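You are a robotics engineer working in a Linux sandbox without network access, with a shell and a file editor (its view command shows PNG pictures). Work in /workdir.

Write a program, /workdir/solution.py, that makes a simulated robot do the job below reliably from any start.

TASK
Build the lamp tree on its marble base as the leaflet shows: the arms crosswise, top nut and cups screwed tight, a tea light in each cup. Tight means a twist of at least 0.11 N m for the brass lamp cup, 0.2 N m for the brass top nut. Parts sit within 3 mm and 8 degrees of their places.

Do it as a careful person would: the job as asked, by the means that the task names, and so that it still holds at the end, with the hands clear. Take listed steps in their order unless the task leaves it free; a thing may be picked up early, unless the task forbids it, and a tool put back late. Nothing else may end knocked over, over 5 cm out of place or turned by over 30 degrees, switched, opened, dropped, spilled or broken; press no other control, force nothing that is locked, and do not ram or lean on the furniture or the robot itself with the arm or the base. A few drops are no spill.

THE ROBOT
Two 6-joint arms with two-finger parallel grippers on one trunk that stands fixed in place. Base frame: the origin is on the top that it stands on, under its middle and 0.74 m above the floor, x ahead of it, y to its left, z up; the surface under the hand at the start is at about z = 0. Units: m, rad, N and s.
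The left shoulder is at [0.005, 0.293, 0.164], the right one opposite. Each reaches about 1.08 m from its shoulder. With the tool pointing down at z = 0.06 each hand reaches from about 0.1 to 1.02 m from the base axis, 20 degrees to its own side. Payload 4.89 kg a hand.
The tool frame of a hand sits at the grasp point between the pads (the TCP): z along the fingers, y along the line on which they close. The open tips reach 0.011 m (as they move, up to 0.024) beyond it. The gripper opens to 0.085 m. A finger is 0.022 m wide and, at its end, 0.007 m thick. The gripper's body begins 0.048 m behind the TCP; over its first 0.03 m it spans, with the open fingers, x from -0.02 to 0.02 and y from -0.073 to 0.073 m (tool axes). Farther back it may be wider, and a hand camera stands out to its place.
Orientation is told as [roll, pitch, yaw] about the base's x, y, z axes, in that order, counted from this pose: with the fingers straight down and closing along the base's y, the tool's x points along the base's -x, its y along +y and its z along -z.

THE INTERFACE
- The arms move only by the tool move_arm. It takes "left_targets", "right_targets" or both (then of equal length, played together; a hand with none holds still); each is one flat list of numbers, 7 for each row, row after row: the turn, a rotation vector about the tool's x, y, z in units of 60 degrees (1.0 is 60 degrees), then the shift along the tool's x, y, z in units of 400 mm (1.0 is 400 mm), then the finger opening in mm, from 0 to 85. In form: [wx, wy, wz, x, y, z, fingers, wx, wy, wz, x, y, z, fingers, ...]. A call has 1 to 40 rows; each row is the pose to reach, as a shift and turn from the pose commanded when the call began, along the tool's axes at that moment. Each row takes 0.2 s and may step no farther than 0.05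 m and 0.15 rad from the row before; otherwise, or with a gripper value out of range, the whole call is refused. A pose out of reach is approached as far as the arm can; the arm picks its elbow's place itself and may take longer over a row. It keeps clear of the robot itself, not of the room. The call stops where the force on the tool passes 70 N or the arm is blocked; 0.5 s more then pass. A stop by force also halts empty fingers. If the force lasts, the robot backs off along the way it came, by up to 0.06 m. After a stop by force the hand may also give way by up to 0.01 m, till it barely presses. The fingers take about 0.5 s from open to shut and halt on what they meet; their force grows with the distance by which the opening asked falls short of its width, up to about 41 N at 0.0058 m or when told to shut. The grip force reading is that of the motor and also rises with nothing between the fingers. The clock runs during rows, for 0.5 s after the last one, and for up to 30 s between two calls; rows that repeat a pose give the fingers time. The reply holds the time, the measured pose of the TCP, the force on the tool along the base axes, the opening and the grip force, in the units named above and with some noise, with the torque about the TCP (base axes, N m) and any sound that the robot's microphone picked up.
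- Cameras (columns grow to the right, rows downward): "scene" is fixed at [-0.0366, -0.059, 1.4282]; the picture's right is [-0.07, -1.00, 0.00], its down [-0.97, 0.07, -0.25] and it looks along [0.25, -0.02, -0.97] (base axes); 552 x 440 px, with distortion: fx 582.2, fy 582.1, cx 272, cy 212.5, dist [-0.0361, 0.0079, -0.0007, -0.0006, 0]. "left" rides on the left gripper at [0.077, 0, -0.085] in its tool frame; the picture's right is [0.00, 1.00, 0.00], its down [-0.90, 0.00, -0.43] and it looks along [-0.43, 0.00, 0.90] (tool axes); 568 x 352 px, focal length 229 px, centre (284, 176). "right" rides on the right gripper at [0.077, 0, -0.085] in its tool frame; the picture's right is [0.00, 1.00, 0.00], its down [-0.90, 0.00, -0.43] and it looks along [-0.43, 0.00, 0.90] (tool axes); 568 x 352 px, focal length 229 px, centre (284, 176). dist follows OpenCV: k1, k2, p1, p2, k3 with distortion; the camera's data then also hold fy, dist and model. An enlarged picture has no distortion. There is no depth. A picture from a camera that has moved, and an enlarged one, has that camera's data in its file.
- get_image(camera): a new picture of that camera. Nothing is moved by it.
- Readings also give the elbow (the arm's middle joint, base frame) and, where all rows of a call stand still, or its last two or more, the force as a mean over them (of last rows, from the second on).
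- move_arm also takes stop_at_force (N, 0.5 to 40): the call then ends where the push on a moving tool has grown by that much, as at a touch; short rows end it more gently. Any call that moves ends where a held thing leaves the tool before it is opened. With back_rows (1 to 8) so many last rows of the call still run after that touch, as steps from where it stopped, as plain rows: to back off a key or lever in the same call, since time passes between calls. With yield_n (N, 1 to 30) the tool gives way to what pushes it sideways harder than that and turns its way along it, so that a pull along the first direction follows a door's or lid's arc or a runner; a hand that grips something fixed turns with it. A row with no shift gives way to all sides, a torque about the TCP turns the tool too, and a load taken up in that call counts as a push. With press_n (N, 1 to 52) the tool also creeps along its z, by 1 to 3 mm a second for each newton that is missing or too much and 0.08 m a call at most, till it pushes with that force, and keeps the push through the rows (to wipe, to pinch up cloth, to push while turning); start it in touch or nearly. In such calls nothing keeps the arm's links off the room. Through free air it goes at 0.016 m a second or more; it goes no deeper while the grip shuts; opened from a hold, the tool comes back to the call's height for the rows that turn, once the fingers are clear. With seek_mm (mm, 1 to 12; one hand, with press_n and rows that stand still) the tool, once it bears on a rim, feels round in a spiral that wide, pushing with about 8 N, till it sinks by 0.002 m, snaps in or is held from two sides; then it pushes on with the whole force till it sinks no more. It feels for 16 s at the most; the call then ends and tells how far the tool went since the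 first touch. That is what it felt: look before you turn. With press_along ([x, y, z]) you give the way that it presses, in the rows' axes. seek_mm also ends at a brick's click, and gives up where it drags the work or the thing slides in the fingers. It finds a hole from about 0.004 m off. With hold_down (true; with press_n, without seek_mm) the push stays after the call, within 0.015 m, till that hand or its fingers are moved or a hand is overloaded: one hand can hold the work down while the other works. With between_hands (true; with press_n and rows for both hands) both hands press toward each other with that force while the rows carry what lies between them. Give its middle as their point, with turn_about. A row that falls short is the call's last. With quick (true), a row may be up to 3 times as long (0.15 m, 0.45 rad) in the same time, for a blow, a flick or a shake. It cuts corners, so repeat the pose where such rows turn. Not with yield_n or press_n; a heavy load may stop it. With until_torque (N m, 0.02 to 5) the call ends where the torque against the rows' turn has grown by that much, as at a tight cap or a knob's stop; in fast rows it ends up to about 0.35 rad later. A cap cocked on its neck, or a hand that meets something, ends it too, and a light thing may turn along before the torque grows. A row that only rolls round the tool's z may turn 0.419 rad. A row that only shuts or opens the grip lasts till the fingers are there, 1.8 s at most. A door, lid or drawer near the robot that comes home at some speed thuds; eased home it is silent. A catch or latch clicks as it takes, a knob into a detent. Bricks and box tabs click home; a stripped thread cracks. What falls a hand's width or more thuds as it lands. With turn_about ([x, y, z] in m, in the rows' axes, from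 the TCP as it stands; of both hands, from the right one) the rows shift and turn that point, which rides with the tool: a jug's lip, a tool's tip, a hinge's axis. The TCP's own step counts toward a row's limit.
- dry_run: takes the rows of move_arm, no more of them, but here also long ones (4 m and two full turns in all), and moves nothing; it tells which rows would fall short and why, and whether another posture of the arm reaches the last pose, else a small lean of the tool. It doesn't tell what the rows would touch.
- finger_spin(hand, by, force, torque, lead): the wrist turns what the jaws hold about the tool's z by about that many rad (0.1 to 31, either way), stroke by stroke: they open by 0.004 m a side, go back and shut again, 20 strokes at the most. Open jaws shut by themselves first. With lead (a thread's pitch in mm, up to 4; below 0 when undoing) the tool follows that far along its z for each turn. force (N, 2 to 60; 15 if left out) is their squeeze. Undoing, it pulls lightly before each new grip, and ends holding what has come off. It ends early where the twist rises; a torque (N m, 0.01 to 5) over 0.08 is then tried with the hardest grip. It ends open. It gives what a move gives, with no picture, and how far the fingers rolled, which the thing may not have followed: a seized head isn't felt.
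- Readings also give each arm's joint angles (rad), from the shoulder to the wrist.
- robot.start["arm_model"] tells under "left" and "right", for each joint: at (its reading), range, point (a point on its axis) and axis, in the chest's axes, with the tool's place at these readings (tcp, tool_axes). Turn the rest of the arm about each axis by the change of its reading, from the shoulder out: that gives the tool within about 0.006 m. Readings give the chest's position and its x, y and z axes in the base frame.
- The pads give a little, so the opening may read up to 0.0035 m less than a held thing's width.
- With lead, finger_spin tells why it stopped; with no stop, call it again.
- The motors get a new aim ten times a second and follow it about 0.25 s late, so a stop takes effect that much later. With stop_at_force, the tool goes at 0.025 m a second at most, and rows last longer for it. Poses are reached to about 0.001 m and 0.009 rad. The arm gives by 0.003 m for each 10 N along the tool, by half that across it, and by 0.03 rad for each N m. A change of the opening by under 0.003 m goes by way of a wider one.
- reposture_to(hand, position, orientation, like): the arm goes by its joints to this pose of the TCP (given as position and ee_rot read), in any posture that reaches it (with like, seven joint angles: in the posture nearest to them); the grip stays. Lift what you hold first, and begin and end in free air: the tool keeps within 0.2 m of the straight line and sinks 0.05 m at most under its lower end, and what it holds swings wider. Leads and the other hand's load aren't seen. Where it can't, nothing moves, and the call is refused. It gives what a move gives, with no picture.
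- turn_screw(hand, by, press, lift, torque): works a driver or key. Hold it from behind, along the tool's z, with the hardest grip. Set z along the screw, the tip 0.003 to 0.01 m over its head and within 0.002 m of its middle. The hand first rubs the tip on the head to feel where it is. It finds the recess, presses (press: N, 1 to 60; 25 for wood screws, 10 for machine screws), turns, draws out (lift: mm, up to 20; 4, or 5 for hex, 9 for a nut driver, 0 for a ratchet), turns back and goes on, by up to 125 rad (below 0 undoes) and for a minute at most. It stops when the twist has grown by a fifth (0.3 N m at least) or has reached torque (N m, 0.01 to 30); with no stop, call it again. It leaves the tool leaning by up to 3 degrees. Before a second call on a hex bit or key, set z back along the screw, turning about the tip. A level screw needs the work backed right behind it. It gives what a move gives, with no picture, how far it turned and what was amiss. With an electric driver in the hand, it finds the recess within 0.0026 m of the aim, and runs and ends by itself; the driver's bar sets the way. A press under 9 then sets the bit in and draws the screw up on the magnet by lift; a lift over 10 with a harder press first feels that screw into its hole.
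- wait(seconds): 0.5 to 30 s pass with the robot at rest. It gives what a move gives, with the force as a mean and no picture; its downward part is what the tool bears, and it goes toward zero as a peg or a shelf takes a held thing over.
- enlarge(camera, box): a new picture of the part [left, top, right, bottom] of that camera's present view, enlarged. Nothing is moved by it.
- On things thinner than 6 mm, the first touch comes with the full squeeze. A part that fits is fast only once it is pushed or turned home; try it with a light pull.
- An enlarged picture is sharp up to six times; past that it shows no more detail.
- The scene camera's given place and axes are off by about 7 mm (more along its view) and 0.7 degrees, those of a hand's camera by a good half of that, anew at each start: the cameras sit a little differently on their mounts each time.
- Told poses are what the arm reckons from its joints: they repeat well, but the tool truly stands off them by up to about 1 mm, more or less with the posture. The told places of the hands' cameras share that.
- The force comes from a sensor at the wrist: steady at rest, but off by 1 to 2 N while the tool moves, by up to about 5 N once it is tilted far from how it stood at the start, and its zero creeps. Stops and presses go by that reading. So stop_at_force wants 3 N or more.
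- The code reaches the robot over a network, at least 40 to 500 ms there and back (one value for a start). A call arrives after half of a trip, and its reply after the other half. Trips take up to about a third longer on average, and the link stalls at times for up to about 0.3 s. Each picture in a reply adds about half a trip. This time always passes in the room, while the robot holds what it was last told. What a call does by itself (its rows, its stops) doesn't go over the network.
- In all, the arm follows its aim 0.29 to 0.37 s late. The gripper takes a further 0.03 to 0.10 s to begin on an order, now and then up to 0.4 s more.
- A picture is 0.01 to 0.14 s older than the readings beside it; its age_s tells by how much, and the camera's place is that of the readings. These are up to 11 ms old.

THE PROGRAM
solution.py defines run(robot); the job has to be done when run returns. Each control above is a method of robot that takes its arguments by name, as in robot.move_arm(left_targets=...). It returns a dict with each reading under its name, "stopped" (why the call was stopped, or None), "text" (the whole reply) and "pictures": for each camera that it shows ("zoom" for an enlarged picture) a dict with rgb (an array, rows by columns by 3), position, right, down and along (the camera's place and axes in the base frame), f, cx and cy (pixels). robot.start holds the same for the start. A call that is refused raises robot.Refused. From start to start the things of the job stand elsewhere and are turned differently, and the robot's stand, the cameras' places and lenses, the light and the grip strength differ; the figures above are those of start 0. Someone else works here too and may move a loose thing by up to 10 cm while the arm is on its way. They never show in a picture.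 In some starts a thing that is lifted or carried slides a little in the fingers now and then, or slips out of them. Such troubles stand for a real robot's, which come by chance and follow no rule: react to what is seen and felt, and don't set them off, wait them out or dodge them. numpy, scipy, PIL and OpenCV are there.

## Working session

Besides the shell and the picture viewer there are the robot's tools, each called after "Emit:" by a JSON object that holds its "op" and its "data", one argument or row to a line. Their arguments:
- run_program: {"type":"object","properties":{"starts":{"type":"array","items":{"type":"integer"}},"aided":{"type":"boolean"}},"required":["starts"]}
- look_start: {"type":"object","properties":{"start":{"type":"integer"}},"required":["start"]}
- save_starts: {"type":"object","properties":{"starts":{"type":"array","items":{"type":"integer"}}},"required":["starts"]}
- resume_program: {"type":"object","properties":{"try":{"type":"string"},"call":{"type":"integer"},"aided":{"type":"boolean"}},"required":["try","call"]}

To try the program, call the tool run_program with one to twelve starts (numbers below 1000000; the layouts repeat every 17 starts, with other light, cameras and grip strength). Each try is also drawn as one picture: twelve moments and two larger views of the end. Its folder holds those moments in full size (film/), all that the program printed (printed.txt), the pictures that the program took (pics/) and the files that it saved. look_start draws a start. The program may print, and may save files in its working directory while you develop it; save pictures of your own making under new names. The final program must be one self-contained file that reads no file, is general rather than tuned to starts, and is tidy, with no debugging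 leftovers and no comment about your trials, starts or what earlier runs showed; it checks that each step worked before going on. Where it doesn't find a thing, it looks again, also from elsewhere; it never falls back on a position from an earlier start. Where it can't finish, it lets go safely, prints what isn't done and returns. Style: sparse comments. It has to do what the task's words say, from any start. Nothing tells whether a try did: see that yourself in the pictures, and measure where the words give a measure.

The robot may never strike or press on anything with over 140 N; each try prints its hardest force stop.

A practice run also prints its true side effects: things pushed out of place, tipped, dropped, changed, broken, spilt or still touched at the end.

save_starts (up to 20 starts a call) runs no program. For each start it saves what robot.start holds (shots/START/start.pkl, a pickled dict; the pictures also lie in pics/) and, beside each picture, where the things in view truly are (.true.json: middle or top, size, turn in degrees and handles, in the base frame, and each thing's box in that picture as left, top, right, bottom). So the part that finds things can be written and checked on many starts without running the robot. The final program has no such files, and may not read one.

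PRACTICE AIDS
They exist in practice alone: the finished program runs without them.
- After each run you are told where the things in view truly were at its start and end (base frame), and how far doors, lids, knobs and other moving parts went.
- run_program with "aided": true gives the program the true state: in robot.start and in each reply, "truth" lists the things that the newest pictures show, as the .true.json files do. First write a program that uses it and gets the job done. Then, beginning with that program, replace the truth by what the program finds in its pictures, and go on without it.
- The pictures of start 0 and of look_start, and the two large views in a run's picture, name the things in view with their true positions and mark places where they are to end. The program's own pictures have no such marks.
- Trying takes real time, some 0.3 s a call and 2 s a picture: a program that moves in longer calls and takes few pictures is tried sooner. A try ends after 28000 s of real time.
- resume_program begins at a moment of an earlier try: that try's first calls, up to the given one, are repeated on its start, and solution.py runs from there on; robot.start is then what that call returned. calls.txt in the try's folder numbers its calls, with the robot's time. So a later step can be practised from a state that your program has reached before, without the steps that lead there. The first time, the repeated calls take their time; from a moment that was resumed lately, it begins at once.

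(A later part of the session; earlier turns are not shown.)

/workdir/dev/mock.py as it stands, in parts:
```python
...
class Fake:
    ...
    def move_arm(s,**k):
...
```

```bash
cd /workdir && cat src/g_rig.py src/k_move.py src/l_handle.py
```

```text
# ---------------------------------------------------------------- moving, feeling and looking

HANDS = ("left", "right")
OTHER_HAND = {"left": "right", "right": "left"}
WIDE_OPEN = 0.085
STILL = (np.zeros(3), np.zeros(3))


class Load:
    """A held part, with its pose in the tool frame."""

    def __init__(self, part, hold, tool):
        self.kind, self.hold = part.kind, hold
        self.note(part, tool)

    def note(self, part, tool):
        self.inside = Part(self.kind, tool[1].T @ (part.place - tool[0]), tool[1].T @ part.frame)

    def part(self, tool):
        return Part(self.kind, tool[0] + tool[1] @ self.inside.place, tool[1] @ self.inside.frame)

    def tool_for(self, place, yaw):
        """The tool's place and frame for setting the part down there."""
        frame = tipped(yaw, self.hold.lean) @ self.inside.frame.T
        return place - frame @ self.inside.place, frame

    def balls(self):
        balls = self.inside.balls()
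        return np.c_[self.inside.at(balls[:, :3]), balls[:, 3]]


class Hand:
    """One hand's controls in terms of poses."""

    def __init__(self, rig, name):
        self.rig, self.name, self.arm = rig, name, Arm(name, rig.reading)
        self.camera = Camera(rig.reading["pictures"][name], self.tool)
        self.asked, self.load = WIDE_OPEN, None

    @property
    def other(self):
        return self.rig.hands[OTHER_HAND[self.name]]

    def read(self, what):
        return np.array(self.rig.reading[f"{self.name}_{what}"])

    @property
    def tool(self):
        return self.read("position"), Rotation.from_euler("xyz", self.read("ee_rot")).as_matrix() @ DOWNWARD

    @property
    def pose(self):
        place, frame = self.tool
        return np.r_[place, yaw_and_tilt(frame)]

    @property
    def width(self):
        return float(self.read("grip_width"))

    @property
    def rolled(self):
        """The wrist's roll, counted clockwise."""
        return self.read("joint angles")[6] * self.arm.flip[1]

    def grips(self, kind):
        return -0.004 < self.width - WIDTH[kind] < 0.002

    def balls(self):
        return self.arm.balls(*self.tool, self.width, np.delete(self.read("joint angles"), 2))

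    def send(self, steps, **options):
        """Plays rows of (turn, shift) in the tool's axes; tells why they stopped, or None."""
        rows = [[*np.divide(spin, np.pi / 3), *np.divide(shift, 0.4), 1000 * self.asked] for spin, shift in steps]
        stopped = self.rig.move({self.name + "_targets": np.ravel(rows).tolist(), **options})
        if self.load and not self.grips(self.load.kind):
            raise Trouble(f"the {self.load.kind} slipped out of the fingers")
        return stopped

    def go(self, goal, swing):
        """Moves straight to a pose, swinging the yaw about that far."""
        for _ in range(8):
            now, (place, frame) = self.pose, self.tool
            swing += wrap(goal[3] - now[3] - swing)
            poses = between(now, np.r_[goal[:3], now[3] + swing, goal[4]], 0.04, 0.12)
            if self.send([(turn_vector(frame.T @ tool_frame(*p[3:])), frame.T @ (p[:3] - place)) for p in poses[:22]]):
                raise Trouble(f"the {self.name} arm was stopped on its way")
            swing -= poses[:22][-1, 3] - now[3]
            miss = self.pose - goal
            if len(poses) <= 22 and np.linalg.norm(miss[:3]) < 0.004 and np.abs(wrap(miss[3:])).max() < 0.03:
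                return
        raise NoWay(f"the {self.name} arm did not get to its place")

    def shift(self, offset, spin=(0, 0, 0), step=0.02, **options):
        """Shifts and turns the tool, both given in the base frame."""
        frame = self.tool[1]
        count = int(np.clip(np.ceil(max(np.linalg.norm(offset) / step, np.linalg.norm(spin) / 0.12)), 1, 40))
        return self.send([(s * frame.T @ spin, s * frame.T @ offset) for s in np.arange(1, count + 1) / count], **options)

    def align(self, place, frame):
        """A short move, as exact as the arm's smallest steps allow."""
        for _ in range(3):
            self.rig.settle()
            now, facing = self.tool
            spin = turn_vector(frame @ facing.T)
            if abs(place - now).max() < 0.00065 and abs(spin).max() < 0.006:
                return
            if self.shift(place - now, spin):
                raise Trouble(f"the {self.name} arm was stopped on its way")
        if np.linalg.norm(place - self.tool[0]) > 0.003:
            raise NoWay(f"the {self.name} arm did not get to its place")

    def descend(self, place, frame):
        """Comes straight down to a pose, feeling its way."""
        self.align(np.r_[place[:2], self.pose[2]], frame)
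        if self.shift(place - self.tool[0], step=0.004, stop_at_force=5):
            raise Trouble(f"the {self.name} hand met something on its way down")
        self.align(place, frame)

    def twist(self, angle, axis, lead=0.0, step=0.14, **options):
        """Turns the tool clockwise round an upright axis, sinking by lead for each turn."""
        place, frame = self.tool
        angles = np.linspace(0, angle, int(np.clip(np.ceil(abs(angle) / step), 1, 40)) + 1)[1:]
        shifts = [axis + about_z(-a) @ (place - axis) - lead * a / (2 * np.pi) * UP - place for a in angles]
        return self.send([(-a * frame[2], frame.T @ shift) for a, shift in zip(angles, shifts)], **options)

    def roll(self, angle):
        angles = np.linspace(0, angle, int(abs(angle) / 0.4) + 2)[1:]
        if self.send([(a * UP, np.zeros(3)) for a in angles]):
            raise Trouble(f"the {self.name} arm was stopped on its way")

    def grip(self, opening):
        if opening != self.asked:
            self.asked = opening
            self.send([STILL])

    def force(self):
        self.rig.settle()
        return self.read("ft_force")

    def torque(self):
        """The torque against a clockwise turn."""
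        self.rig.settle()
        return self.read("ft_torque")[2]

    def view(self, pose):
        tool = pose[:3], tool_frame(*pose[3:])
        balls = np.vstack([self.arm.balls(*tool, self.width), self.other.balls(), MAST])
        return View(self.camera, tool, balls, [self.load.part(tool)] if self.load else [])

    def picture(self, points=None):
        """A picture; with points, enlarged to hold them."""
        self.rig.settle()
        if points is None:
            data = self.rig.robot.get_image(camera=self.name)["pictures"][self.name]
        else:
            view = View(self.camera, self.tool, MAST, [])
            pixels = np.clip(view.project(np.reshape(points, (-1, 3))), 0, view.size)
            half = view.size / 2 * np.clip(((np.ptp(pixels, axis=0) + 6) / view.size).max(), 1 / 6, 1)
            middle = np.clip((pixels.min(0) + pixels.max(0)) / 2, half, view.size - half)
            box = np.round(np.r_[middle - half, middle + half]).astype(int).tolist()
            data = self.rig.robot.enlarge(camera=self.name, box=box)["pictures"]["zoom"]
        balls = np.vstack([self.balls(), self.other.balls(), MAST])
        return Picture(data, self.camera, self.tool[0], balls, [self.load.part(self.tool)] if self.load else [])


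class Rig:
    """The robot with its newest readings."""

    def __init__(self, robot):
        self.robot, self.reading, self.settled = robot, robot.start, True
        self.hands = {name: Hand(self, name) for name in HANDS}

    def move(self, arguments):
        try:
            self.reading, self.settled = self.robot.move_arm(**arguments), False
        except self.robot.Refused as refusal:
            raise Trouble(f"a move was refused ({refusal})") from refusal
        return self.reading["stopped"]

    def settle(self):
        if not self.settled:
            self.reading, self.settled = self.robot.wait(seconds=0.5), True


# ---------------------------------------------------------------- getting about and searching

CRUISE = 0.265
ARM_TO_ARM = 0.025


class Mover:
    """Moves one hand at a time while the other rests aloft."""

    def __init__(self, robot):
        self.rig = Rig(robot)
        self.hands = list(self.rig.hands.values())
        self.scene = Scene([hand.arm for hand in self.hands])
        self.rests = {}
        self.choose_rests()

    def choose_rests(self):
        table = self.scene.table
        prisms = table.prisms + [prism for part in self.scene.finished_tree() for prism in part.prisms()]
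        for hand in self.hands:
            poses = np.array([[0.33, -y * hand.arm.flip[1], 0.55, 0, 0] for y in np.arange(0.48, 0.1, -0.02)])
            slack = Space(hand.arm, hand_balls(WIDE_OPEN), prisms, MAST, table.bounds).slack(poses)
            self.rests[hand] = poses[np.argmax(np.minimum(slack, 0.025))]

    def space(self, hand, tool_balls, parts, other_balls=None):
        """The room among those parts; unless told otherwise, the other arm is taken to be at rest."""
        if other_balls is None:
            rest = self.rests[hand.other]
            other_balls = hand.other.arm.balls(rest[:3], tool_frame(*rest[3:]), WIDE_OPEN)
        table = self.scene.table
        prisms = table.prisms + [prism for part in parts for prism in part.prisms()]
        return Space(hand.arm, tool_balls, prisms, np.vstack([MAST, other_balls + [0, 0, 0, ARM_TO_ARM]]), table.bounds)

    def present_space(self, hand, other_balls=None):
        tool_balls = np.vstack([hand_balls(hand.width)] + ([hand.load.balls()] if hand.load else []))
        return self.space(hand, tool_balls, self.scene.tree + self.scene.loose, other_balls)

    def raised(self, hand, pose, top=CRUISE):
        """The pose lifted toward that height as far as there is room."""
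        poses = between(pose, np.r_[pose[:2], max(pose[2], top), pose[3:]])
        own, *slack = self.present_space(hand).slack(np.vstack([pose, poses]))
        return np.vstack([pose, poses[np.logical_and.accumulate(slack >= np.clip(own - 0.002, -0.05, 0.008))]])[-1]

    def lift_out(self, hand):
        rise = self.raised(hand, hand.pose)[2] - hand.pose[2]
        if rise > 0.005:
            hand.shift(rise * UP, step=0.005, stop_at_force=10)

    def _way(self, hand, start, goal):
        space, rest = self.present_space(hand, hand.other.balls()), self.rests[hand]
        for wanted in (0.018, 0.008):
            corners = space.route(start, goal, wanted)
            if corners:
                return corners
        back = space.route(start, rest, 0.006)
        forth = back and space.route(back[-1], goal, 0.006)
        if not forth:
            raise NoWay(f"the {hand.name} arm has no clear way")
        return back + forth

    def _move(self, hand, goal):
        """Long ways lead over the top of the tree, wherever it may stand by then."""
        far = np.linalg.norm(goal[:2] - hand.pose[:2]) > 0.13 or abs(wrap(goal[3] - hand.pose[3])) > 0.8
        for aim in [self.raised(hand, hand.pose), self.raised(hand, goal)] * int(far) + [goal]:
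            last = hand.pose
            if np.abs(wrap(aim - last)).max() > 0.004:
                for corner in self._way(hand, last, aim):
                    try:
                        hand.go(corner, corner[3] - last[3])
                    except NoWay:
                        hand.go(last, (last[3] - corner[3]) / 2)
                        raise
                    last = corner

    def rest(self, hand):
        if np.linalg.norm(hand.pose[:3] - self.rests[hand][:3]) > 0.01:
            self._move(hand, self.rests[hand])

    def travel(self, hand, goal):
        self.choose_rests()
        self.rest(hand.other)
        self._move(hand, goal)

    def viewpoint(self, hand, poses, points, covers=()):
        """Among the free poses, the first that shows the points about as well as any; or None."""
        best, most = None, 0.4
        for pose in poses[self.present_space(hand).slack(poses) > 0.01]:
            share = hand.view(pose).shows(points, covers).mean()
            if share > most + 0.1:
                best, most = pose, share
            if most > 0.9:
                break
        return best

    def search(self, found, near=None, views=12, for_loose=True):
        """Looks from one place after another, wherever most is still unseen, until found() holds."""
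        if found():
            return True
        right, left, back = self.scene.table.bounds
        spots = np.array(list(product(np.arange(0.08, back, 0.04), np.arange(right + 0.02, left, 0.04), [0.02])))
        unseen = np.ones(len(spots)) if near is None else 0.05 + np.exp(-((spots - near) ** 2).sum(1) / 0.15 ** 2)
        poses = np.array(list(product((0.22, 0.33, 0.44), np.arange(right + 0.1, left - 0.1, 0.13), [0.38], (0, -1.7, 1.7), [-0.3])))
        options = []
        for hand in [hand for hand in self.hands if not hand.other.load]:
            for pose in poses[self.present_space(hand).slack(poses) > 0.02]:
                view = hand.view(pose)
                options.append((hand, pose, view.shows(spots, self.scene.tree) & (np.linalg.norm((spots - view.eye)[:, :2], axis=1) < 0.3)))
        for _ in range(min(views, len(options))):
            gains = [(unseen @ shown) / (1 + np.linalg.norm(hand.pose[:3] - pose[:3])) for hand, pose, shown in options]
            hand, pose, shown = options.pop(int(np.argmax(gains)))
            self.travel(hand, pose)
            self.scene.look(hand, for_loose)
            unseen[shown] *= 0.2
            if found():
                return True
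        return False

    def find_tree(self, for_loose=True):
        near = self.scene.tree[0].place if self.scene.tree else None
        if not self.search(lambda: not self.scene.tree_lost, near, for_loose=for_loose):
            raise Trouble("the marble base was not found")

    def overlook(self, hand, for_loose):
        self.travel(hand, np.array([0.33, -0.25 * hand.arm.flip[1], 0.42, 0, -0.3]))
        self.scene.look(hand, for_loose)

    def calibrate(self, hand):
        offsets = sorted(product(np.arange(-0.15, 0.16, 0.05), np.arange(-0.15, 0.16, 0.05), (0, 0.4, -0.4)),
                         key=lambda offset: np.hypot(*offset[:2]) + 0.1 * abs(offset[2]))
        for attempt in range(4):
            self.find_tree(for_loose=False)
            base, pictures = self.scene.tree[0], []
            mount = hand.camera.place, hand.camera.axes
            for yaw in (-2, 0, 2):
                poses = np.array([[*base.place[:2] + (x, y), 0.27 + 0.02 * attempt, yaw + swing, 0] for x, y, swing in offsets])
                pose = self.viewpoint(hand, poses, base.at(SHAPES["base"][0].rings[2]) + 0.003 * UP)
                if pose is not None:
                    self.travel(hand, pose)
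                    pictures.append(hand.picture(base.surroundings(0.02)))
            if pictures and calibrate(base, pictures) > 0.7:
                return
            hand.camera.place, hand.camera.axes = mount
            self.scene.tree_lost = True
        raise Trouble(f"the {hand.name} camera could not be calibrated")

    def survey(self):
        """Finds the base, calibrates both cameras on it, then maps the table and the parts."""
        first = max(self.hands, key=lambda hand: -hand.pose[1] * hand.arm.flip[1])
        for hand in (first.other, first):
            hand.grip(WIDE_OPEN)
            self.overlook(hand, for_loose=False)
        self.calibrate(first)
        self.calibrate(first.other)
        self.scene.table.clear()
        for hand in (first.other, first):
            self.overlook(hand, for_loose=True)
        self.search(lambda: not self.scene.missing(), views=6)
        self.choose_rests()


# ---------------------------------------------------------------- picking up and putting down

HOVER, PICK_PLAY, RELEASE_PLAY = 0.06, 0.016, 0.009
TIGHT, ROOMY = 0.003, 0.012
SIDE_GIVE = 0.00015  # metres for each newton
Approach = namedtuple("Approach", "room yaw swing")


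class Handler(Mover):
    def __init__(self, robot):
        super().__init__(robot)
        self.dead_ends = set()

    def room_above(self, hand, hold, place, yaws, play, parts, rise=HOVER):
        """For each yaw, the least clearance on the way straight down to the place."""
        heights = np.linspace(0, rise, int(rise / 0.035) + 2)
        poses = np.vstack([hold.poses(place + height * UP, yaws) for height in heights])
        return self.space(hand, hand_balls(WIDTH[hold.kind] + play), parts).slack(poses).reshape(len(heights), -1).min(0)

    @staticmethod
    def best_yaw(hand, yaws, rooms, swing=0.0):
        best = np.argmax(np.minimum(rooms, ROOMY) + 0.02 * np.minimum(rooms, 0.03) - 0.0003 * abs(wrap(yaws - hand.pose[3])))
        return Approach(min(rooms[best], ROOMY), yaws[best], swing)

    def pick_approach(self, hand, part, hold, rises=(CRUISE, HOVER), tree=None):
        """The best yaw for taking a part, with the way above it free for the first of the rises that allows one."""
        yaws = hold.yaws(part)
        if (hand, hold.tilt, part) in self.dead_ends or abs(abs(hold.lean) - part.lean) > 0.3:
            return Approach(-1, yaws[0], 0.0)
        others = [other for other in (tree or self.scene.tree) + self.scene.loose if other is not part]
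        for rise in rises:
            approach = self.best_yaw(hand, yaws, self.room_above(hand, hold, part.place, yaws, PICK_PLAY, others, rise))
            if approach.room > TIGHT:
                break
        return approach

    def come_over(self, hand, part, hold):
        """Returns the yaw at which the hand then hovers, or None if the part isn't where it can be taken so."""
        scene, yaw = self.scene, self.pick_approach(hand, part, hold).yaw
        self.travel(hand, self.raised(hand, hold.pose(part.place + HOVER * UP, yaw)))
        scene.look(hand)
        for _ in range(3):
            approach, expected = self.pick_approach(hand, part, hold), part.place
            if part not in scene.loose or scene.tree_lost or approach.room <= TIGHT:
                break
            self.travel(hand, hold.pose(expected + HOVER * UP, approach.yaw))
            if scene.refine(hand, part) and np.linalg.norm(part.place - expected) < 0.004:
                return nearest_angle(hold.yaws(part), approach.yaw)
        return None

    def pick(self, hand, part, hold):
        """Returns False if the part turns out not to lie where it can be taken so."""
        hand.grip(WIDTH[part.kind] + PICK_PLAY)
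        try:
            yaw = self.come_over(hand, part, hold)
            if yaw is None:
                return False
            held = Part.resting(part.kind, part.middle, tipped(yaw, hold.lean))
            hand.descend(*hold.tool(held.place, yaw))
        except NoWay:
            self.dead_ends.add((hand, hold.tilt, part))
            self.lift_out(hand)
            return False
        self.scene.forget(part)
        hand.grip(0.0)
        if not hand.grips(part.kind):
            raise Trouble(f"the fingers missed the {part.kind}")
        hand.load = Load(held, hold.turned, hand.tool)
        pose = hand.pose
        hand.shift(max(self.raised(hand, pose, pose[2] + HOVER)[2] - pose[2], 0.01) * UP)
        return True

    def inspect(self, hand):
        """Measures how the load sits in the fingers; returns whether the picture shows that clearly."""
        load = hand.load
        part, frame = load.part(hand.tool), hand.tool[1]
        zoom = hand.picture(part.surroundings(0.008))
        zoom.held, trials = [], []
        for shift, nod, lean in ((0.0015, 0.02, 0.004), (0.005, 0.1, 0.004), (0.012, 0.3, 0.004), (0.005, 0.1, 0.12)):
            trial = part.copy()
            doubt = [shift, 0.0004, shift, lean, nod, lean]
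            support = fit([trial], [zoom], doubt, axes=frame, pivot=part.at(load.hold.touch))
            trials.append((support - 10 * np.linalg.norm(trial.place - part.place) - 0.4 * lean, support, trial))
        _, support, part = max(trials, key=lambda trial: trial[0])
        if support > 0.5:
            load.note(part, hand.tool)
        return support > 0.5

    def lower(self, hand, height, depth=0.0, beyond=0.007):
        """Lets the load down toward that height, or a little beyond, giving way to what guides it over the given depth.

        Returns how far above that height it comes to rest.
        """
        unloaded, jams = hand.force(), 0
        gap = hand.load.part(hand.tool).place[2] - height
        while jams < 4:
            if 0.012 < gap < depth - 0.016:
                way, step = min(gap - 0.006, 0.05), 0.004
            else:
                way, step = np.clip(gap + 0.003, 0.003, 0.022), 0.001
            stopped = hand.shift(-way * UP, step=step, stop_at_force=4 + jams)
            push = hand.force() - unloaded
            before, gap = gap, hand.load.part(hand.tool).place[2] - height
            if gap < 0.0018 and (stopped or push[2] > 2):
                break
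            if gap < -beyond:
                raise Trouble(f"the {hand.load.kind} found nothing to rest on")
            jams += bool(stopped) or gap > before - way / 2
            if stopped or np.linalg.norm(push[:2]) > 1:
                hand.shift(SIDE_GIVE * np.r_[push[:2], 2 * max(push[2], 0)])
        return gap

    def let_go(self, hand, kind, rise):
        hand.load = None
        hand.grip(WIDTH[kind] + RELEASE_PLAY)
        hand.shift(rise * UP)

    def free_spot(self, hand, hold, takers):
        """A place and yaw at which the hand can set a part down so that one of the takers can go on with it."""
        table, parts = self.scene.table, self.scene.finished_tree() + self.scene.loose
        prisms = np.array(table.prisms + [prism for part in parts for prism in part.prisms()])
        prisms[:, 6] = 0
        places = table.POINTS[24::5, ::5].reshape(-1, 3)
        places = places[table.bare(places, 0.035)]
        gaps = gap_to_prisms(places, prisms)
        cost = np.linalg.norm(places[:, :2] - hand.pose[:2], axis=1) - 4 * np.minimum(gaps, 0.07) + 2 * np.maximum(0.3 - places[:, 0], 0)
        outline = tipped(ALL_YAWS, hold.lean) @ Part(hold.kind, np.zeros(3)).balls()[:, :3].T * [[1], [1], [0]]
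        then = next(righting_holds(hold.kind, hold.lean)) if hold.lean else FITTING_HOLD[hold.kind]
        order = np.argsort(cost)
        for place in places[np.r_[order[:150:3], order[150::9]]] + hold.level * UP:
            points = (place + outline.transpose(0, 2, 1)).reshape(-1, 3)
            free = table.bare(points, 0.024) & (gap_to_prisms(points, prisms) > 0.035)
            rooms = np.where(free.reshape(len(ALL_YAWS), -1).all(1), 1.0, -1.0)
            if rooms.max() > 0:
                rooms = np.minimum(rooms, self.room_above(hand, hold, place, ALL_YAWS, RELEASE_PLAY, parts, CRUISE))
            if rooms.max() > 0.01 and takers:
                again = np.max([self.room_above(taker, then, place, ALL_YAWS, PICK_PLAY, parts, CRUISE) for taker in takers], 0)
                if hold.kind in BAR_REACH:
                    again = np.maximum(again, np.roll(again, len(again) // 2))
                rooms = np.minimum(rooms, again if hold.kind in BAR_REACH or hold.lean else again.max())
            if rooms.max() > 0.01:
                return place, self.best_yaw(hand, ALL_YAWS, rooms).yaw
        return None

    def set_down(self, hand, takers=()):
        load, checked = hand.load, None
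        for _ in range(4):
            spot = self.free_spot(hand, load.hold, takers) or self.free_spot(hand, load.hold, ())
            if spot is None:
                raise Trouble(f"there is no free place for the {load.kind}")
            if checked is not None and np.linalg.norm(spot[0] - checked) < 0.06:
                break
            self.travel(hand, self.raised(hand, load.hold.pose(spot[0] + HOVER * UP, spot[1])))
            self.scene.look(hand)
            checked = spot[0]
        place, yaw = spot
        self.travel(hand, load.hold.pose(place + HOVER * UP, yaw))
        self.inspect(hand)
        hand.descend(*load.tool_for(place + 0.015 * UP, yaw))
        self.lower(hand, place[2], beyond=0.03)
        self.let_go(hand, load.kind, HOVER)
        if load.hold.lean:
            self.scene.last_seen[load.kind] = place
            self.lift_out(hand)
            self.scene.look(hand)
        else:
            self.scene.loose.append(Part(load.kind, place, about_z(yaw)))

    def bring_nearer(self, parts, takers):
        """Moves one of some like parts on toward where a taker can pick it up for fitting; False if no hand can."""
        options = [(rank, hold, part) for part in parts for rank, hold in enumerate(shifting_holds(part))]
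        options.sort(key=lambda option: option[0])
        for (rise, least), (_, hold, part), hand in product(((CRUISE, 0.008), (HOVER, TIGHT)), options, self.hands):
            wanted = self.hands if hold.turned.lean else takers
            if self.pick_approach(hand, part, hold, [rise]).room > least and self.free_spot(hand, hold.turned, wanted):
                if self.pick(hand, part, hold):
                    self.set_down(hand, wanted)
                return True
        return False

    def rescue(self):
        """Brings nearer the parts that the finished tree would put out of reach."""
        def within_reach(part, tree):
            return any(self.pick_approach(hand, part, hold, [HOVER], tree).room > TIGHT
                       for hold, hand in product(shifting_holds(part), self.hands))

        for _ in range(len(self.scene.loose)):
            stranded = (part for part in list(self.scene.loose) if not within_reach(part, self.scene.finished_tree()))
            if not any(self.bring_nearer([part], self.hands) for part in stranded):
                return
```

```bash
cd /workdir && ls runs | tail -30; ls runs/*028* ; cat src/a_head.py src/c_parts.py | head -200
```

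```text
023_start27
023_start28
023_start30
023_start31
023_start32
023_start33
024_start28
025_start0
025_start5
025_start8
026_start0
026_start13
026_start3
026_start5
026_start6
026_start9
027_start34
027_start35
027_start36
027_start37
027_start38
027_start39
027_start40
027_start41
027_start42
027_start43
027_start44
027_start45
028_start34
028_start43
runs/028_start34:
calls.txt
film
film.png
log.pkl
pics
printed.txt
solution.py
trace.txt

runs/028_start43:
calls.txt
film
film.png
log.pkl
pics
printed.txt
solution.py
trace.txt
"""Builds the lamp tree: red bead, long arm, green bead, short arm, top nut, four cups, four tea lights."""
from collections import namedtuple
from functools import cached_property
from itertools import product

import cv2
import numpy as np
from scipy import ndimage
from scipy.spatial.transform import Rotation

UP = np.array([0.0, 0.0, 1.0])
DOWNWARD = np.diag([-1.0, 1.0, -1.0])
MIRROR = np.array([1.0, -1.0, 1.0])


class Trouble(Exception):
    """A step did not work out."""


class NoWay(Trouble):
    """An arm can't get to a pose."""


def turn(vector):
    return Rotation.from_rotvec(vector).as_matrix()


def turn_vector(matrix):
    return Rotation.from_matrix(matrix).as_rotvec()


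def about_z(angle):
    return turn(np.multiply.outer(angle, UP))


def wrap(angle, period=2 * np.pi):
    return (angle + period / 2) % period - period / 2


def nearest_angle(angles, wanted):
    return angles[np.argmin(abs(wrap(angles - wanted)))]


def unit(v):
    return v / np.maximum(np.linalg.norm(v, axis=-1, keepdims=True), 1e-12)


def heading(frame):
    return np.arctan2(frame[1, 0], frame[0, 0])


def tipped(yaw, lean):
    return about_z(yaw) @ turn(np.multiply.outer(lean, [0.0, -1.0, 0.0]))


def tool_frame(yaw, tilt):
    """A negative tilt leans the hand away from its camera, which brings the camera over the fingers."""
    return tipped(yaw, tilt) @ DOWNWARD


def yaw_and_tilt(frame):
    yaw = np.arctan2(-frame[0, 1], frame[1, 1])
    ahead = frame[:2, 2] @ [np.cos(yaw), np.sin(yaw)]
    return yaw, np.arctan2(ahead, -frame[2, 2])


# ---------------------------------------------------------------- shapes (origin at the middle of the foot)

class Solid:
    """A profile of (distance from the axis, height), swept round a circle or, with half sizes, round a rectangle.

    A hollow one hides nothing; a shiny one mirrors the felt and shows no edges while it stands upright.
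    """

    GRID = 0.0001

    def __init__(self, profile, half=None, at=(0, 0, 0), hollow=False, shiny=False, spacing=0.0013):
        self.profile = profile = np.array(profile, float) / 1000
        self.half, self.at = half and np.array(half) / 1000, np.array(at) / 1000
        self.hollow, self.shiny = hollow, shiny
        if half:
            signs = np.array([[1, 1], [-1, 1], [-1, -1], [1, -1]])
            flat = signs * (self.half + profile[:, :1, None])
        else:
            angles = np.arange(48) * np.pi / 24
            flat = profile[:, :1, None] * np.c_[np.cos(angles), np.sin(angles)]
        self.rings = self.at + np.dstack([flat, np.broadcast_to(profile[:, 1:], flat.shape[:2])])
        self._list_edges(spacing)
        self.low = profile.min(0) - 3 * self.GRID
        cells = np.round((profile - self.low) / self.GRID).astype(np.int32)
        section = cv2.fillPoly(np.zeros(cells.max(0)[::-1] + 4, np.uint8), [cells], 1)
        self.section = cv2.erode(section, np.ones((5, 5)), borderValue=0).astype(bool)

    def _list_edges(self, spacing):
        corner = self.rings
        beside = np.roll(corner, -1, 1)
        normal = unit(np.cross(beside[1:] - corner[:-1], corner[1:] - beside[:-1]))
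        below, above = np.concatenate([normal[-1:], normal]), np.concatenate([normal, normal[:1]])
        groups = [(corner[1:-1], beside[1:-1], below[1:-1], above[1:-1]), (corner[:-1], corner[1:], np.roll(normal, 1, 1), normal)]
        first, last, one, other = (np.concatenate([group[i].reshape(-1, 3) for group in groups]) for i in range(4))
        ends = np.cumsum(np.linalg.norm(last - first, axis=1))
        marks = np.arange(spacing / 2, ends[-1], spacing)
        edge = np.searchsorted(ends, marks)
        self.points = last[edge] - (ends[edge] - marks)[:, None] * unit(last - first)[edge]
        self.tangents, self.faces = unit(last - first)[edge], np.stack([one[edge], other[edge]])
        self.crease = (self.faces[0] * self.faces[1]).sum(1) < np.cos(0.6)

    def edges(self, eye):
        """Points and directions of the creases and outlines that face the eye."""
        facing = (self.faces * (eye - self.points)).sum(2) > 0
        shown = (facing[0] != facing[1]) | (facing[0] & self.crease)
        return self.points[shown], self.tangents[shown]

    def blocks(self, starts, rays):
        """Which of the rays run through the solid."""
        with np.errstate(divide="ignore", invalid="ignore"):
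            bounds = (np.array([self.rings.min((0, 1)), self.rings.max((0, 1))])[:, None] - starts) / rays
        enters, leaves = np.maximum(bounds.min(0).max(1), 0.0006), bounds.max(0).min(1)
        crossing = (enters < leaves) & (not self.hollow)
        steps = enters[crossing, None] + (leaves - enters)[crossing, None] * np.linspace(0, 1, 40)
        crossing[crossing] = self.contains(starts[crossing, None] + steps[..., None] * rays[crossing, None]).any(1)
        return crossing

    def contains(self, points):
        x, y, z = np.moveaxis(points - self.at, -1, 0)
        out = np.hypot(x, y) if self.half is None else np.maximum(abs(x) - self.half[0], abs(y) - self.half[1])
        rows, columns = self.section.shape
        row = np.clip((z - self.low[1]) / self.GRID + 0.5, 0, rows - 1).astype(int)
        return self.section[row, np.clip((out - self.low[0]) / self.GRID + 0.5, 6 * (self.low[0] < 0), columns - 1).astype(int)]


def block(half, height, spacing):
    """A box; sizes in mm. Rounded edges show a little below the true top."""
    return Solid([(-min(half), 0), (0, 0), (0, height), (-min(half), height)], half, spacing=spacing)


def bead(girth, height, neck=12.0, collar=3.5, band=2.0, proud=0.15):
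    """A barrel with a collar at each end and a band round its middle; sizes in mm."""
    middle, sag = height / 2, girth - proud - neck
    arc = ((middle - collar) ** 2 + sag ** 2) / (2 * sag)
    belly = [(neck + sag - arc + np.sqrt(arc ** 2 - (z - middle) ** 2), z) for z in np.linspace(collar, middle - band, 6)]
    lower = [(8.8, middle), (8.85, 1.05), (9.9, 0), (13.5, 0), (13.5, collar), *belly, (girth, middle - band)]
    return [Solid(lower + [(r, height - z) for r, z in lower[::-1]])]


def bar(half_length):
    stud = [(0, 15), (2.85, 15), (2.93, 22.2), (2.1, 23.1), (0, 23.1)]
    hole = Solid([(0.3, 14.9), (0, 14.9), (0, 14.85)], (6, 6), hollow=True)
    return [block((half_length + 0.1, 15.1), 14.2, 0.003), hole] + [
        Solid(stud, at=(side * (half_length - 16), 0, 0), spacing=0.0008) for side in (-1, 1)]


SHAPES = {
    "base": [block((65.1, 65.1), 30.5, 0.005),
             Solid([(-5.9, 32), (0, 32), (0, 154.2), (-1.6, 156.2), (-5.9, 156.2)], (5.92, 5.92), spacing=0.0017),
             Solid([(0, 156.2), (3.9, 156.2), (3.9, 166.8), (3, 168.2), (0, 168.2)], spacing=0.001)],
    "red bead": bead(20.95, 40),
    "green bead": bead(17.9, 55),
    "long arm": bar(116),
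    "short arm": bar(84),
    "top nut": [Solid([(0, 0), (13.45, 0), (13.5, 13.8), (6, 19), (8.9, 21.4), (10.15, 24), (10.4, 26.5), (9.9, 29.3), (8.4, 32),
                       (6, 34.1), (2.9, 35.5), (1.25, 45.6), (0, 46)])],
    "cup": [Solid([(0, 0), (12, 0), (12, 10), (22.3, 11), (22.55, 23), (20.75, 23), (20.4, 13), (0, 13)])],
    "tea light": [Solid([(0, 0), (19, 0), (19.05, 17.9), (0, 17.9)], shiny=True)] + [
        Solid([(rim, 17.85), (rim, 17.9), (0, 17.9)], hollow=True) for rim in (18.25, 19.05)],
}

HEIGHT = {kind: max(solid.rings[..., 2].max() for solid in solids) for kind, solids in SHAPES.items()}
WIDTH = {kind: 2 * solids[0].rings[..., 1].max() for kind, solids in SHAPES.items()}
BAR_REACH = {"long arm": 0.116, "short arm": 0.084}
SLAB_HALF, SLAB_TOP, POST_HALF, POST_TOP, TIP_TOP = 0.065, 0.032, 0.006, 0.156, 0.168
BAR_HALF, BAR_TOP, STUD_INSET, CUP_FLOOR = 0.015, 0.015, 0.016, 0.013


def prism(middle, half=(0, 0), yaw=0.0, radius=0.0, low=0.0, high=0.0, slope=0.0):
    """An upright obstacle with rounded corners; with a slope it rises as a wedge along its x."""
    return [middle[0], middle[1], yaw, half[0], half[1], radius, low, high, slope]


class Part:
    def __init__(self, kind, place, frame=np.eye(3)):
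        self.kind, self.place, self.frame = kind, np.array(place, float), np.array(frame, float)

    @classmethod
    def resting(cls, kind, middle, frame):
        """A part that lies on the table."""
        part = cls(kind, np.zeros(3), frame)
        part.place = np.r_[middle[:2] - part.middle[:2], -part.lowest]
        return part

    @property
    def middle(self):
        return self.at([0, 0, HEIGHT[self.kind] / 2])

    @property
    def lowest(self):
        return self.at(SHAPES[self.kind][0].rings)[..., 2].min()

    @property
    def lean(self):
```

```bash
cd /workdir && grep -n "fasten\|tighten\|stroke\|cleared\|  T " runs/028_start43/trace.txt | cut -c1-420 | tail -60; echo; grep -n "fasten" runs/028_start43/trace.txt runs/028_start34/trace.txt | head; sed -n 1,5p runs/028_start43/calls.txt | cut -c1-200; cat runs/028_start43/printed.txt | tail -20
```

```text
208:[ 448.8 c299 p67]   stroke 2.36 went 2.36 grip 19.9 F [-0.8  0.3  1.2] T 0.02 False
213:[ 452.7 c303 p68] fasten left top nut@[ 0.22   -0.0193  0.157 ]
214:[ 477.9 c311 p68]   stroke 4.71 went 4.71 grip 7.3 F [-1.1  3.1  1.4] T 0.03 False
215:[ 477.9 c313 p70]       T marble lamp base [0.22, -0.019, 0.084] 0 172.0
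216:[ 477.9 c313 p70]       T brass top nut [0.22, -0.019, 0.186] 0 40.0
217:[ 477.9 c313 p70]       T marble lamp base [0.22, -0.019, 0.084] 0 172.0
218:[ 477.9 c313 p70]       T brass top nut [0.22, -0.019, 0.186] 0 40.0
219:[ 495.5 c320 p70]   stroke 4.71 went 4.72 grip 7.7 F [-0.9 -1.   0.2] T 0.01 False
220:[ 495.5 c322 p72]       T marble lamp base [0.22, -0.019, 0.084] 0 172.0
221:[ 495.5 c322 p72]       T brass top nut [0.22, -0.019, 0.185] 0 132.0
222:[ 495.5 c322 p72]       T marble lamp base [0.22, -0.019, 0.084] 0 172.0
223:[ 495.5 c322 p72]       T brass top nut [0.22, -0.019, 0.185] 0 132.0
224:[ 514.8 c331 p72]   stroke 4.71 went 4.71 grip 7.9 F [-0.6 -1.5  1.4] T 0.0 False
225:[ 514.8 c333 p74]       T marble lamp base [0.22, -0.019, 0.084] 0 172.0
226:[ 514.8 c333 p74]       T brass top nut [0.22, -0.019, 0.184] 0 -137.0
227:[ 514.8 c333 p74]       T marble lamp base [0.22, -0.019, 0.084] 0 172.0
228:[ 514.8 c333 p74]       T brass top nut [0.22, -0.019, 0.184] 0 -137.0
229:[ 535.5 c343 p74]   stroke 4.71 went 4.72 grip 7.2 F [-0.7  3.1  1. ] T 0.03 False
230:[ 535.5 c345 p76]       T marble lamp base [0.22, -0.019, 0.084] 0 172.0
231:[ 535.5 c345 p76]       T brass top nut [0.22, -0.019, 0.183] 0 -47.0
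232:[ 535.5 c345 p76]       T marble lamp base [0.22, -0.019, 0.084] 0 172.0
233:[ 535.5 c345 p76]       T brass top nut [0.22, -0.019, 0.183] 0 -47.0
234:[ 550.4 c350 p76]   stroke 4.71 went 4.71 grip 7.1 F [-1.2  2.3  1.6] T 0.03 False
235:[ 550.4 c352 p78]       T marble lamp base [0.22, -0.019, 0.084] 0 172.0
236:[ 550.4 c352 p78]       T brass top nut [0.22, -0.019, 0.182] 0 43.0
237:[ 550.4 c352 p78]       T marble lamp base [0.22, -0.019, 0.084] 0 172.0
238:[ 550.4 c352 p78]       T brass top nut [0.22, -0.019, 0.182] 0 43.0
239:[ 567.6 c359 p78]   stroke 4.71 went 4.72 grip 7.8 F [-0.2 -0.1  0.9] T 0.01 False
240:[ 567.6 c361 p80]       T marble lamp base [0.22, -0.019, 0.084] 0 172.0
241:[ 567.6 c361 p80]       T brass top nut [0.22, -0.019, 0.181] 0 132.0
242:[ 567.6 c361 p80]       T marble lamp base [0.22, -0.019, 0.084] 0 172.0
243:[ 567.6 c361 p80]       T brass top nut [0.22, -0.019, 0.181] 0 133.0
244:[ 584.8 c368 p80]   stroke 4.71 went 4.71 grip 8.2 F [-0.5  0.2  0.6] T -0.01 False
245:[ 584.8 c370 p82]       T marble lamp base [0.22, -0.019, 0.084] 0 172.0
246:[ 584.8 c370 p82]       T brass top nut [0.22, -0.019, 0.18] 0 -137.0
247:[ 584.8 c370 p82]       T marble lamp base [0.22, -0.019, 0.084] 0 172.0
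248:[ 584.8 c370 p82]       T brass top nut [0.22, -0.019, 0.18] 0 -137.0
250:[ 601.9 c379 p82]   stroke 4.71 went 2.58 grip 8.1 F [-0.9 -0.4  1.1] T -0.04 True
251:[ 601.9 c381 p84]       T marble lamp base [0.22, -0.019, 0.084] 0 172.0
252:[ 601.9 c381 p84]       T brass top nut [0.22, -0.019, 0.18] 0 77.0
253:[ 601.9 c381 p84]       T marble lamp base [0.22, -0.019, 0.084] 0 172.0
254:[ 601.9 c381 p84]       T brass top nut [0.22, -0.019, 0.18] 0 77.0
255:[ 678.8 c454 p84]   tighten top nut False grip 20.2 F [-0.5 -0.6  1.1] [0.07, 0.05, 0.09, 0.12, 0.16, 0.17, 0.17, 0.15, 0.11, 0.08, 0.17, 0.19, 0.12, 0.14, 0.11, 0.04, 0.13, 0.19, 0.17, 0.13, 0.09, 0.1, 0.21, 0.18, 0.16, 0.13, 0.05, 0.1, 0.25, 0.17, 0.13, 0.09, 0.04, 0.17, 0.22, 0.18, 0.09, 0.11, 0.06, 0.17, 0.19, 0.17, 0.13, 0.08, 0.13, 0.21, 0.19, 0.17, 0.11, 0.03, 0.1, 0.24, 0.13, 0.13, 0.1, 0.05, 0.18, 0.2, 0
256:[ 754.3 c525 p84]   tighten top nut False grip 19.7 F [-1.1 -0.6  0.5] [0.18, 0.23, 0.13, 0.11, 0.06, 0.05, 0.16, 0.16, 0.09, 0.1, 0.02, 0.13, 0.18, 0.16, 0.14, 0.08, 0.02, 0.13, 0.18, 0.13, 0.12, 0.07, 0.07, 0.17, 0.19, 0.12, 0.1, 0.05, 0.09, 0.2, 0.16, 0.14, 0.09, 0.04, 0.16, 0.19, 0.15, 0.12, 0.09, 0.02, 0.15, 0.17, 0.15, 0.06, 0.03, 0.1, 0.19, 0.17, 0.12, 0.1, 0.04, 0.1, 0.22, 0.14, 0.12, 0.07, 0.02, 0.17, 0.
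257:[ 834.4 c600 p84]   tighten top nut False grip 19.5 F [0.2 0.3 1.1] [0.03, 0.18, 0.19, 0.12, 0.11, 0.07, 0.06, 0.18, 0.17, 0.15, 0.09, 0.02, 0.14, 0.22, 0.16, 0.08, 0.09, 0.02, 0.11, 0.21, 0.16, 0.12, 0.09, 0.07, 0.21, 0.18, 0.15, 0.11, 0.04, 0.1, 0.22, 0.17, 0.12, 0.05, 0.02, 0.18, 0.2, 0.17, 0.1, -0.01, 0.03, 0.18, 0.16, 0.15, 0.1, 0.02, 0.16, 0.21, 0.17, 0.13, 0.09, 0.03, 0.14, 0.22, 0.17, 0.12, 0.08, 0.1, 0.2
284:    self.fasten(hand, seat)
289:  File "solution.py", line 1972, in fasten
290:    if self.tighten(hand, seat, first + approach.swing, felt):
295:  File "solution.py", line 1948, in tighten

runs/028_start43/trace.txt:213:[ 452.7 c303 p68] fasten left top nut@[ 0.22   -0.0193  0.157 ]
runs/028_start43/trace.txt:284:    self.fasten(hand, seat)
runs/028_start43/trace.txt:289:  File "solution.py", line 1972, in fasten
runs/028_start34/trace.txt:213:[ 414.6 c300 p65] fasten right top nut@[0.2399 0.0408 0.157 ]
runs/028_start34/trace.txt:271:[ 862.0 c644 p86]   -> fasten None
1 2.4 s move_arm
2 4.6 s move_arm
3 5.6 s move_arm
4 6.7 s wait
5 6.9 s get_image
^^^^^^^^^^^^^^^^^^^^^^^
  File "solution.py", line 921, in send
    stopped = self.rig.move({self.name + "_targets": np.ravel(rows).tolist(), **options})
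  File "solution.py", line 2205, in mv
    if s.reading['clock']>900: raise Abort()
                               ^^^^^^^^^^^^^
<run_path>.Abort

clock 900.1
```

```bash
cd /workdir && sed -n 366,392p runs/028_start43/calls.txt; sed -n 249p runs/028_start43/trace.txt | cut -c1-400; for d in runs/02[0-6]_*; do g=$(grep -h "tighten top nut" $d/trace.txt 2>/dev/null | head -1 | awk '{for(i=1;i<=NF;i++) if($i=="grip") print $(i+1)}'); n=$(grep -c "tighten top nut" $d/trace.txt 2>/dev/null); echo "$d $g $n"; done | awk 'NF==3' | sort -k2 -n | column -c 160; grep -n "tighten\|T brass" runs/028_start34/trace.txt | cut -c1-600 | tail -12
```

```text
366 576.0 s wait
367 577.2 s move_arm
368 584.8 s move_arm
369 585.0 s get_image
370 585.3 s get_image
371 586.6 s move_arm
372 589.8 s move_arm
373 591.0 s wait
374 592.0 s move_arm
375 593.1 s wait
376 594.1 s move_arm
377 595.3 s wait
378 596.6 s move_arm
379 601.9 s move_arm
380 602.1 s get_image
381 602.4 s get_image
382 603.7 s move_arm
383 605.9 s move_arm
384 607.0 s wait
385 608.0 s move_arm
386 609.2 s wait
387 610.4 s move_arm
388 611.4 s move_arm
389 612.4 s move_arm
390 613.4 s move_arm
391 614.4 s move_arm
392 615.4 s move_arm
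[ 596.6 c379 p82]    mv left 34 {'until_torque': 0.12} [0.2203, -0.0188, 0.1831] [-0.002, 0.0, -1.658] F [-0.9, -0.4, 1.1] T [0.11, -0.12, -0.04] w 0.0268 8.1 | stopped in row 20 (left hand): the torque grew by the amount asked; the commanded pose is now the measured one | stopped in row 20 (left hand): the torque grew by the amount asked; the commanded pose is now the measured one
246:[ 540.8 c366 p79]       T brass top nut [0.24, 0.041, 0.18] 0 -3.0
248:[ 540.8 c366 p79]       T brass top nut [0.24, 0.041, 0.18] 0 -3.0
251:[ 563.3 c378 p81]       T brass top nut [0.24, 0.041, 0.18] 0 -142.0
253:[ 563.3 c378 p81]       T brass top nut [0.24, 0.041, 0.18] 0 -142.0
256:[ 584.5 c387 p83]       T brass top nut [0.24, 0.041, 0.18] 0 -145.0
258:[ 584.5 c387 p83]       T brass top nut [0.24, 0.041, 0.18] 0 -146.0
261:[ 601.6 c394 p85]       T brass top nut [0.24, 0.041, 0.18] 0 -147.0
263:[ 601.6 c394 p85]       T brass top nut [0.24, 0.041, 0.18] 0 -147.0
264:[ 678.8 c469 p85]   tighten top nut False grip 20.5 F [3.1 0.5 0. ] [0.2, 0.21, 0.18, 0.16, 0.11, 0.05, 0.16, 0.23, 0.17, 0.13, 0.08, 0.11, 0.22, 0.22, 0.17, 0.12, 0.06, 0.08, 0.19, 0.19, 0.16, 0.13, 0.06, 0.16, 0.23, 0.18, 0.15, 0.11, 0.04, 0.15, 0.23, 0.18, 0.14, 0.11, 0.1, 0.22, 0.21, 0.16, 0.1, 0.03, 0.07, 0.18, 0.21, 0.14, 0.12, 0.04, 0.17, 0.24, 0.18, 0.16, 0.1, 0.03, 0.15, 0.23, 0.16, 0.13, 0.09, 0.11, 0.23, 0.19, 0.14, 0.13, 0.06, 0.09, 0.22, 0.16, 0.12]
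265:[ 752.0 c540 p85]   tighten top nut False grip 20.7 F [-1.2  0.9  0.4] [0.08, 0.09, 0.21, 0.17, 0.16, 0.11, 0.04, 0.05, 0.22, 0.17, 0.14, 0.1, 0.01, 0.16, 0.2, 0.16, 0.12, 0.09, 0.04, 0.13, 0.23, 0.14, 0.12, 0.04, 0.11, 0.22, 0.18, 0.14, 0.1, 0.03, 0.09, 0.22, 0.17, 0.12, 0.08, 0.02, 0.19, 0.23, 0.15, 0.09, 0.04, 0.02, 0.16, 0.17, 0.15, 0.09, -0.01, 0.15, 0.21, 0.16, 0.12, 0.08, 0.04, 0.12, 0.21, 0.15, 0.12, 0.08, 0.09, 0.2, 0.18, 0.14, 0.1, 0.05, 0.07, 0.21, 0.17]
266:[ 829.3 c615 p85]   tighten top nut False grip 21.3 F [0.5 0.8 0.4] [0.14, 0.09, 0.08, 0.19, 0.22, 0.15, 0.12, 0.08, 0.07, 0.2, 0.18, 0.14, 0.1, 0.02, 0.18, 0.21, 0.19, 0.12, 0.1, 0.04, 0.14, 0.24, 0.17, 0.1, 0.09, 0.08, 0.24, 0.18, 0.14, 0.09, 0.03, 0.11, 0.23, 0.18, 0.11, 0.04, 0.06, 0.2, 0.22, 0.16, 0.12, 0.07, 0.07, 0.2, 0.2, 0.16, 0.13, 0.03, 0.15, 0.19, 0.17, 0.14, 0.1, 0.03, 0.12, 0.24, 0.14, 0.11, 0.08, 0.11, 0.23, 0.19, 0.15, 0.11, 0.05, 0.08, 0.25]
267:[ 857.2 c640 p85]   tighten top nut True grip 20.6 F [0.  0.6 0.2] [0.17, 0.15, 0.11, 0.14, 0.24, 0.2, 0.18, 0.14, 0.08, 0.13, 0.27, 0.18, 0.15, 0.11, 0.07, 0.24, 0.24]bash: column: command not found
```

```bash
cd /workdir && for d in runs/0[12]*_*; do g=$(grep -h "tighten top nut" $d/trace.txt 2>/dev/null | head -1 | awk '{for(i=1;i<=NF;i++) if($i=="grip") print $(i+1)}'); n=$(grep -c "tighten top nut" $d/trace.txt 2>/dev/null); echo "${d#runs/} $g $n"; done | awk 'NF==3' | sort -k2 -n | tr '\n' ';'
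cat > dev/x1.py <<'EOF'
import numpy as np
from scipy.spatial.transform import Rotation
np.set_printoptions(precision=3,suppress=True,linewidth=220)
H='left'
def run(robot):
    S={'r':robot.start}
    def mv(rows,**o):
        S['r']=robot.move_arm(**{H+'_targets':[float(v) for r in rows for v in (*np.divide(r[:3],np.pi/3),*np.divide(r[3:6],0.4),r[6])]},**o); return S['r']
    def rd(k): return np.array(S['r'][H+'_'+k])
    def wait(s=0.5): S['r']=robot.wait(seconds=s)
    def truth(tag):
        T=robot.get_image(camera=H).get('truth',[])
        print(tag,[(t['name'][-4:],t['centre'],t['yaw']) for t in T if t['name'] in('brass top nut','marble lamp base')],'roll',rd('joint angles')[6],'z',rd('position')[2],'w',rd('grip_width'),'g',rd('grasp_force'))
    def roll(a,w,step=0.4,**o): return mv([(0,0,x,0,0,0,w) for x in np.linspace(0,a,int(np.ceil(abs(a)/step))+1)[1:]],**o)
    truth('start'); wait(); t0=rd('ft_torque')[2]; print('t0',t0)
    mv([(0,0,0,0,0,0,0)])
    for i in range(16):
        roll(0.035,0); wait(1.0); print('  T %.3f'%(rd('ft_torque')[2]-t0),end=' '); truth(i)
    mv([(0,0,0,0,0,0,36)]); roll(-0.56,36)
    for k in range(2):
        try:
            S['r']=robot.finger_spin(hand=H,by=3.0,force=60,torque=0.35,lead=1.25); print(S['r']['text'][-700:]); truth('spin')
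        except robot.Refused as e: print(e)
EOF
cp dev/x1.py solution.py
```

```text
028_start43 20.2 3;028_start34 20.5 4;023_start23 20.9 2;023_start20 21.9 1;023_start30 22.7 2;023_start31 23.4 1;023_start25 23.9 3;022_start2 24.9 2;023_start26 28.7 1;022_start12 32.3 1;026_start3 32.8 1;022_start7 33.1 1;022_start4 33.2 1;026_start6 33.2 1;023_start33 34.8 1;023_start28 35.8 1;023_start22 36.9 1;022_start1 38.8 1;026_start0 40.5 1;022_start0 41.4 1;023_start27 44.5 1;023_start32 45.1 1;
```

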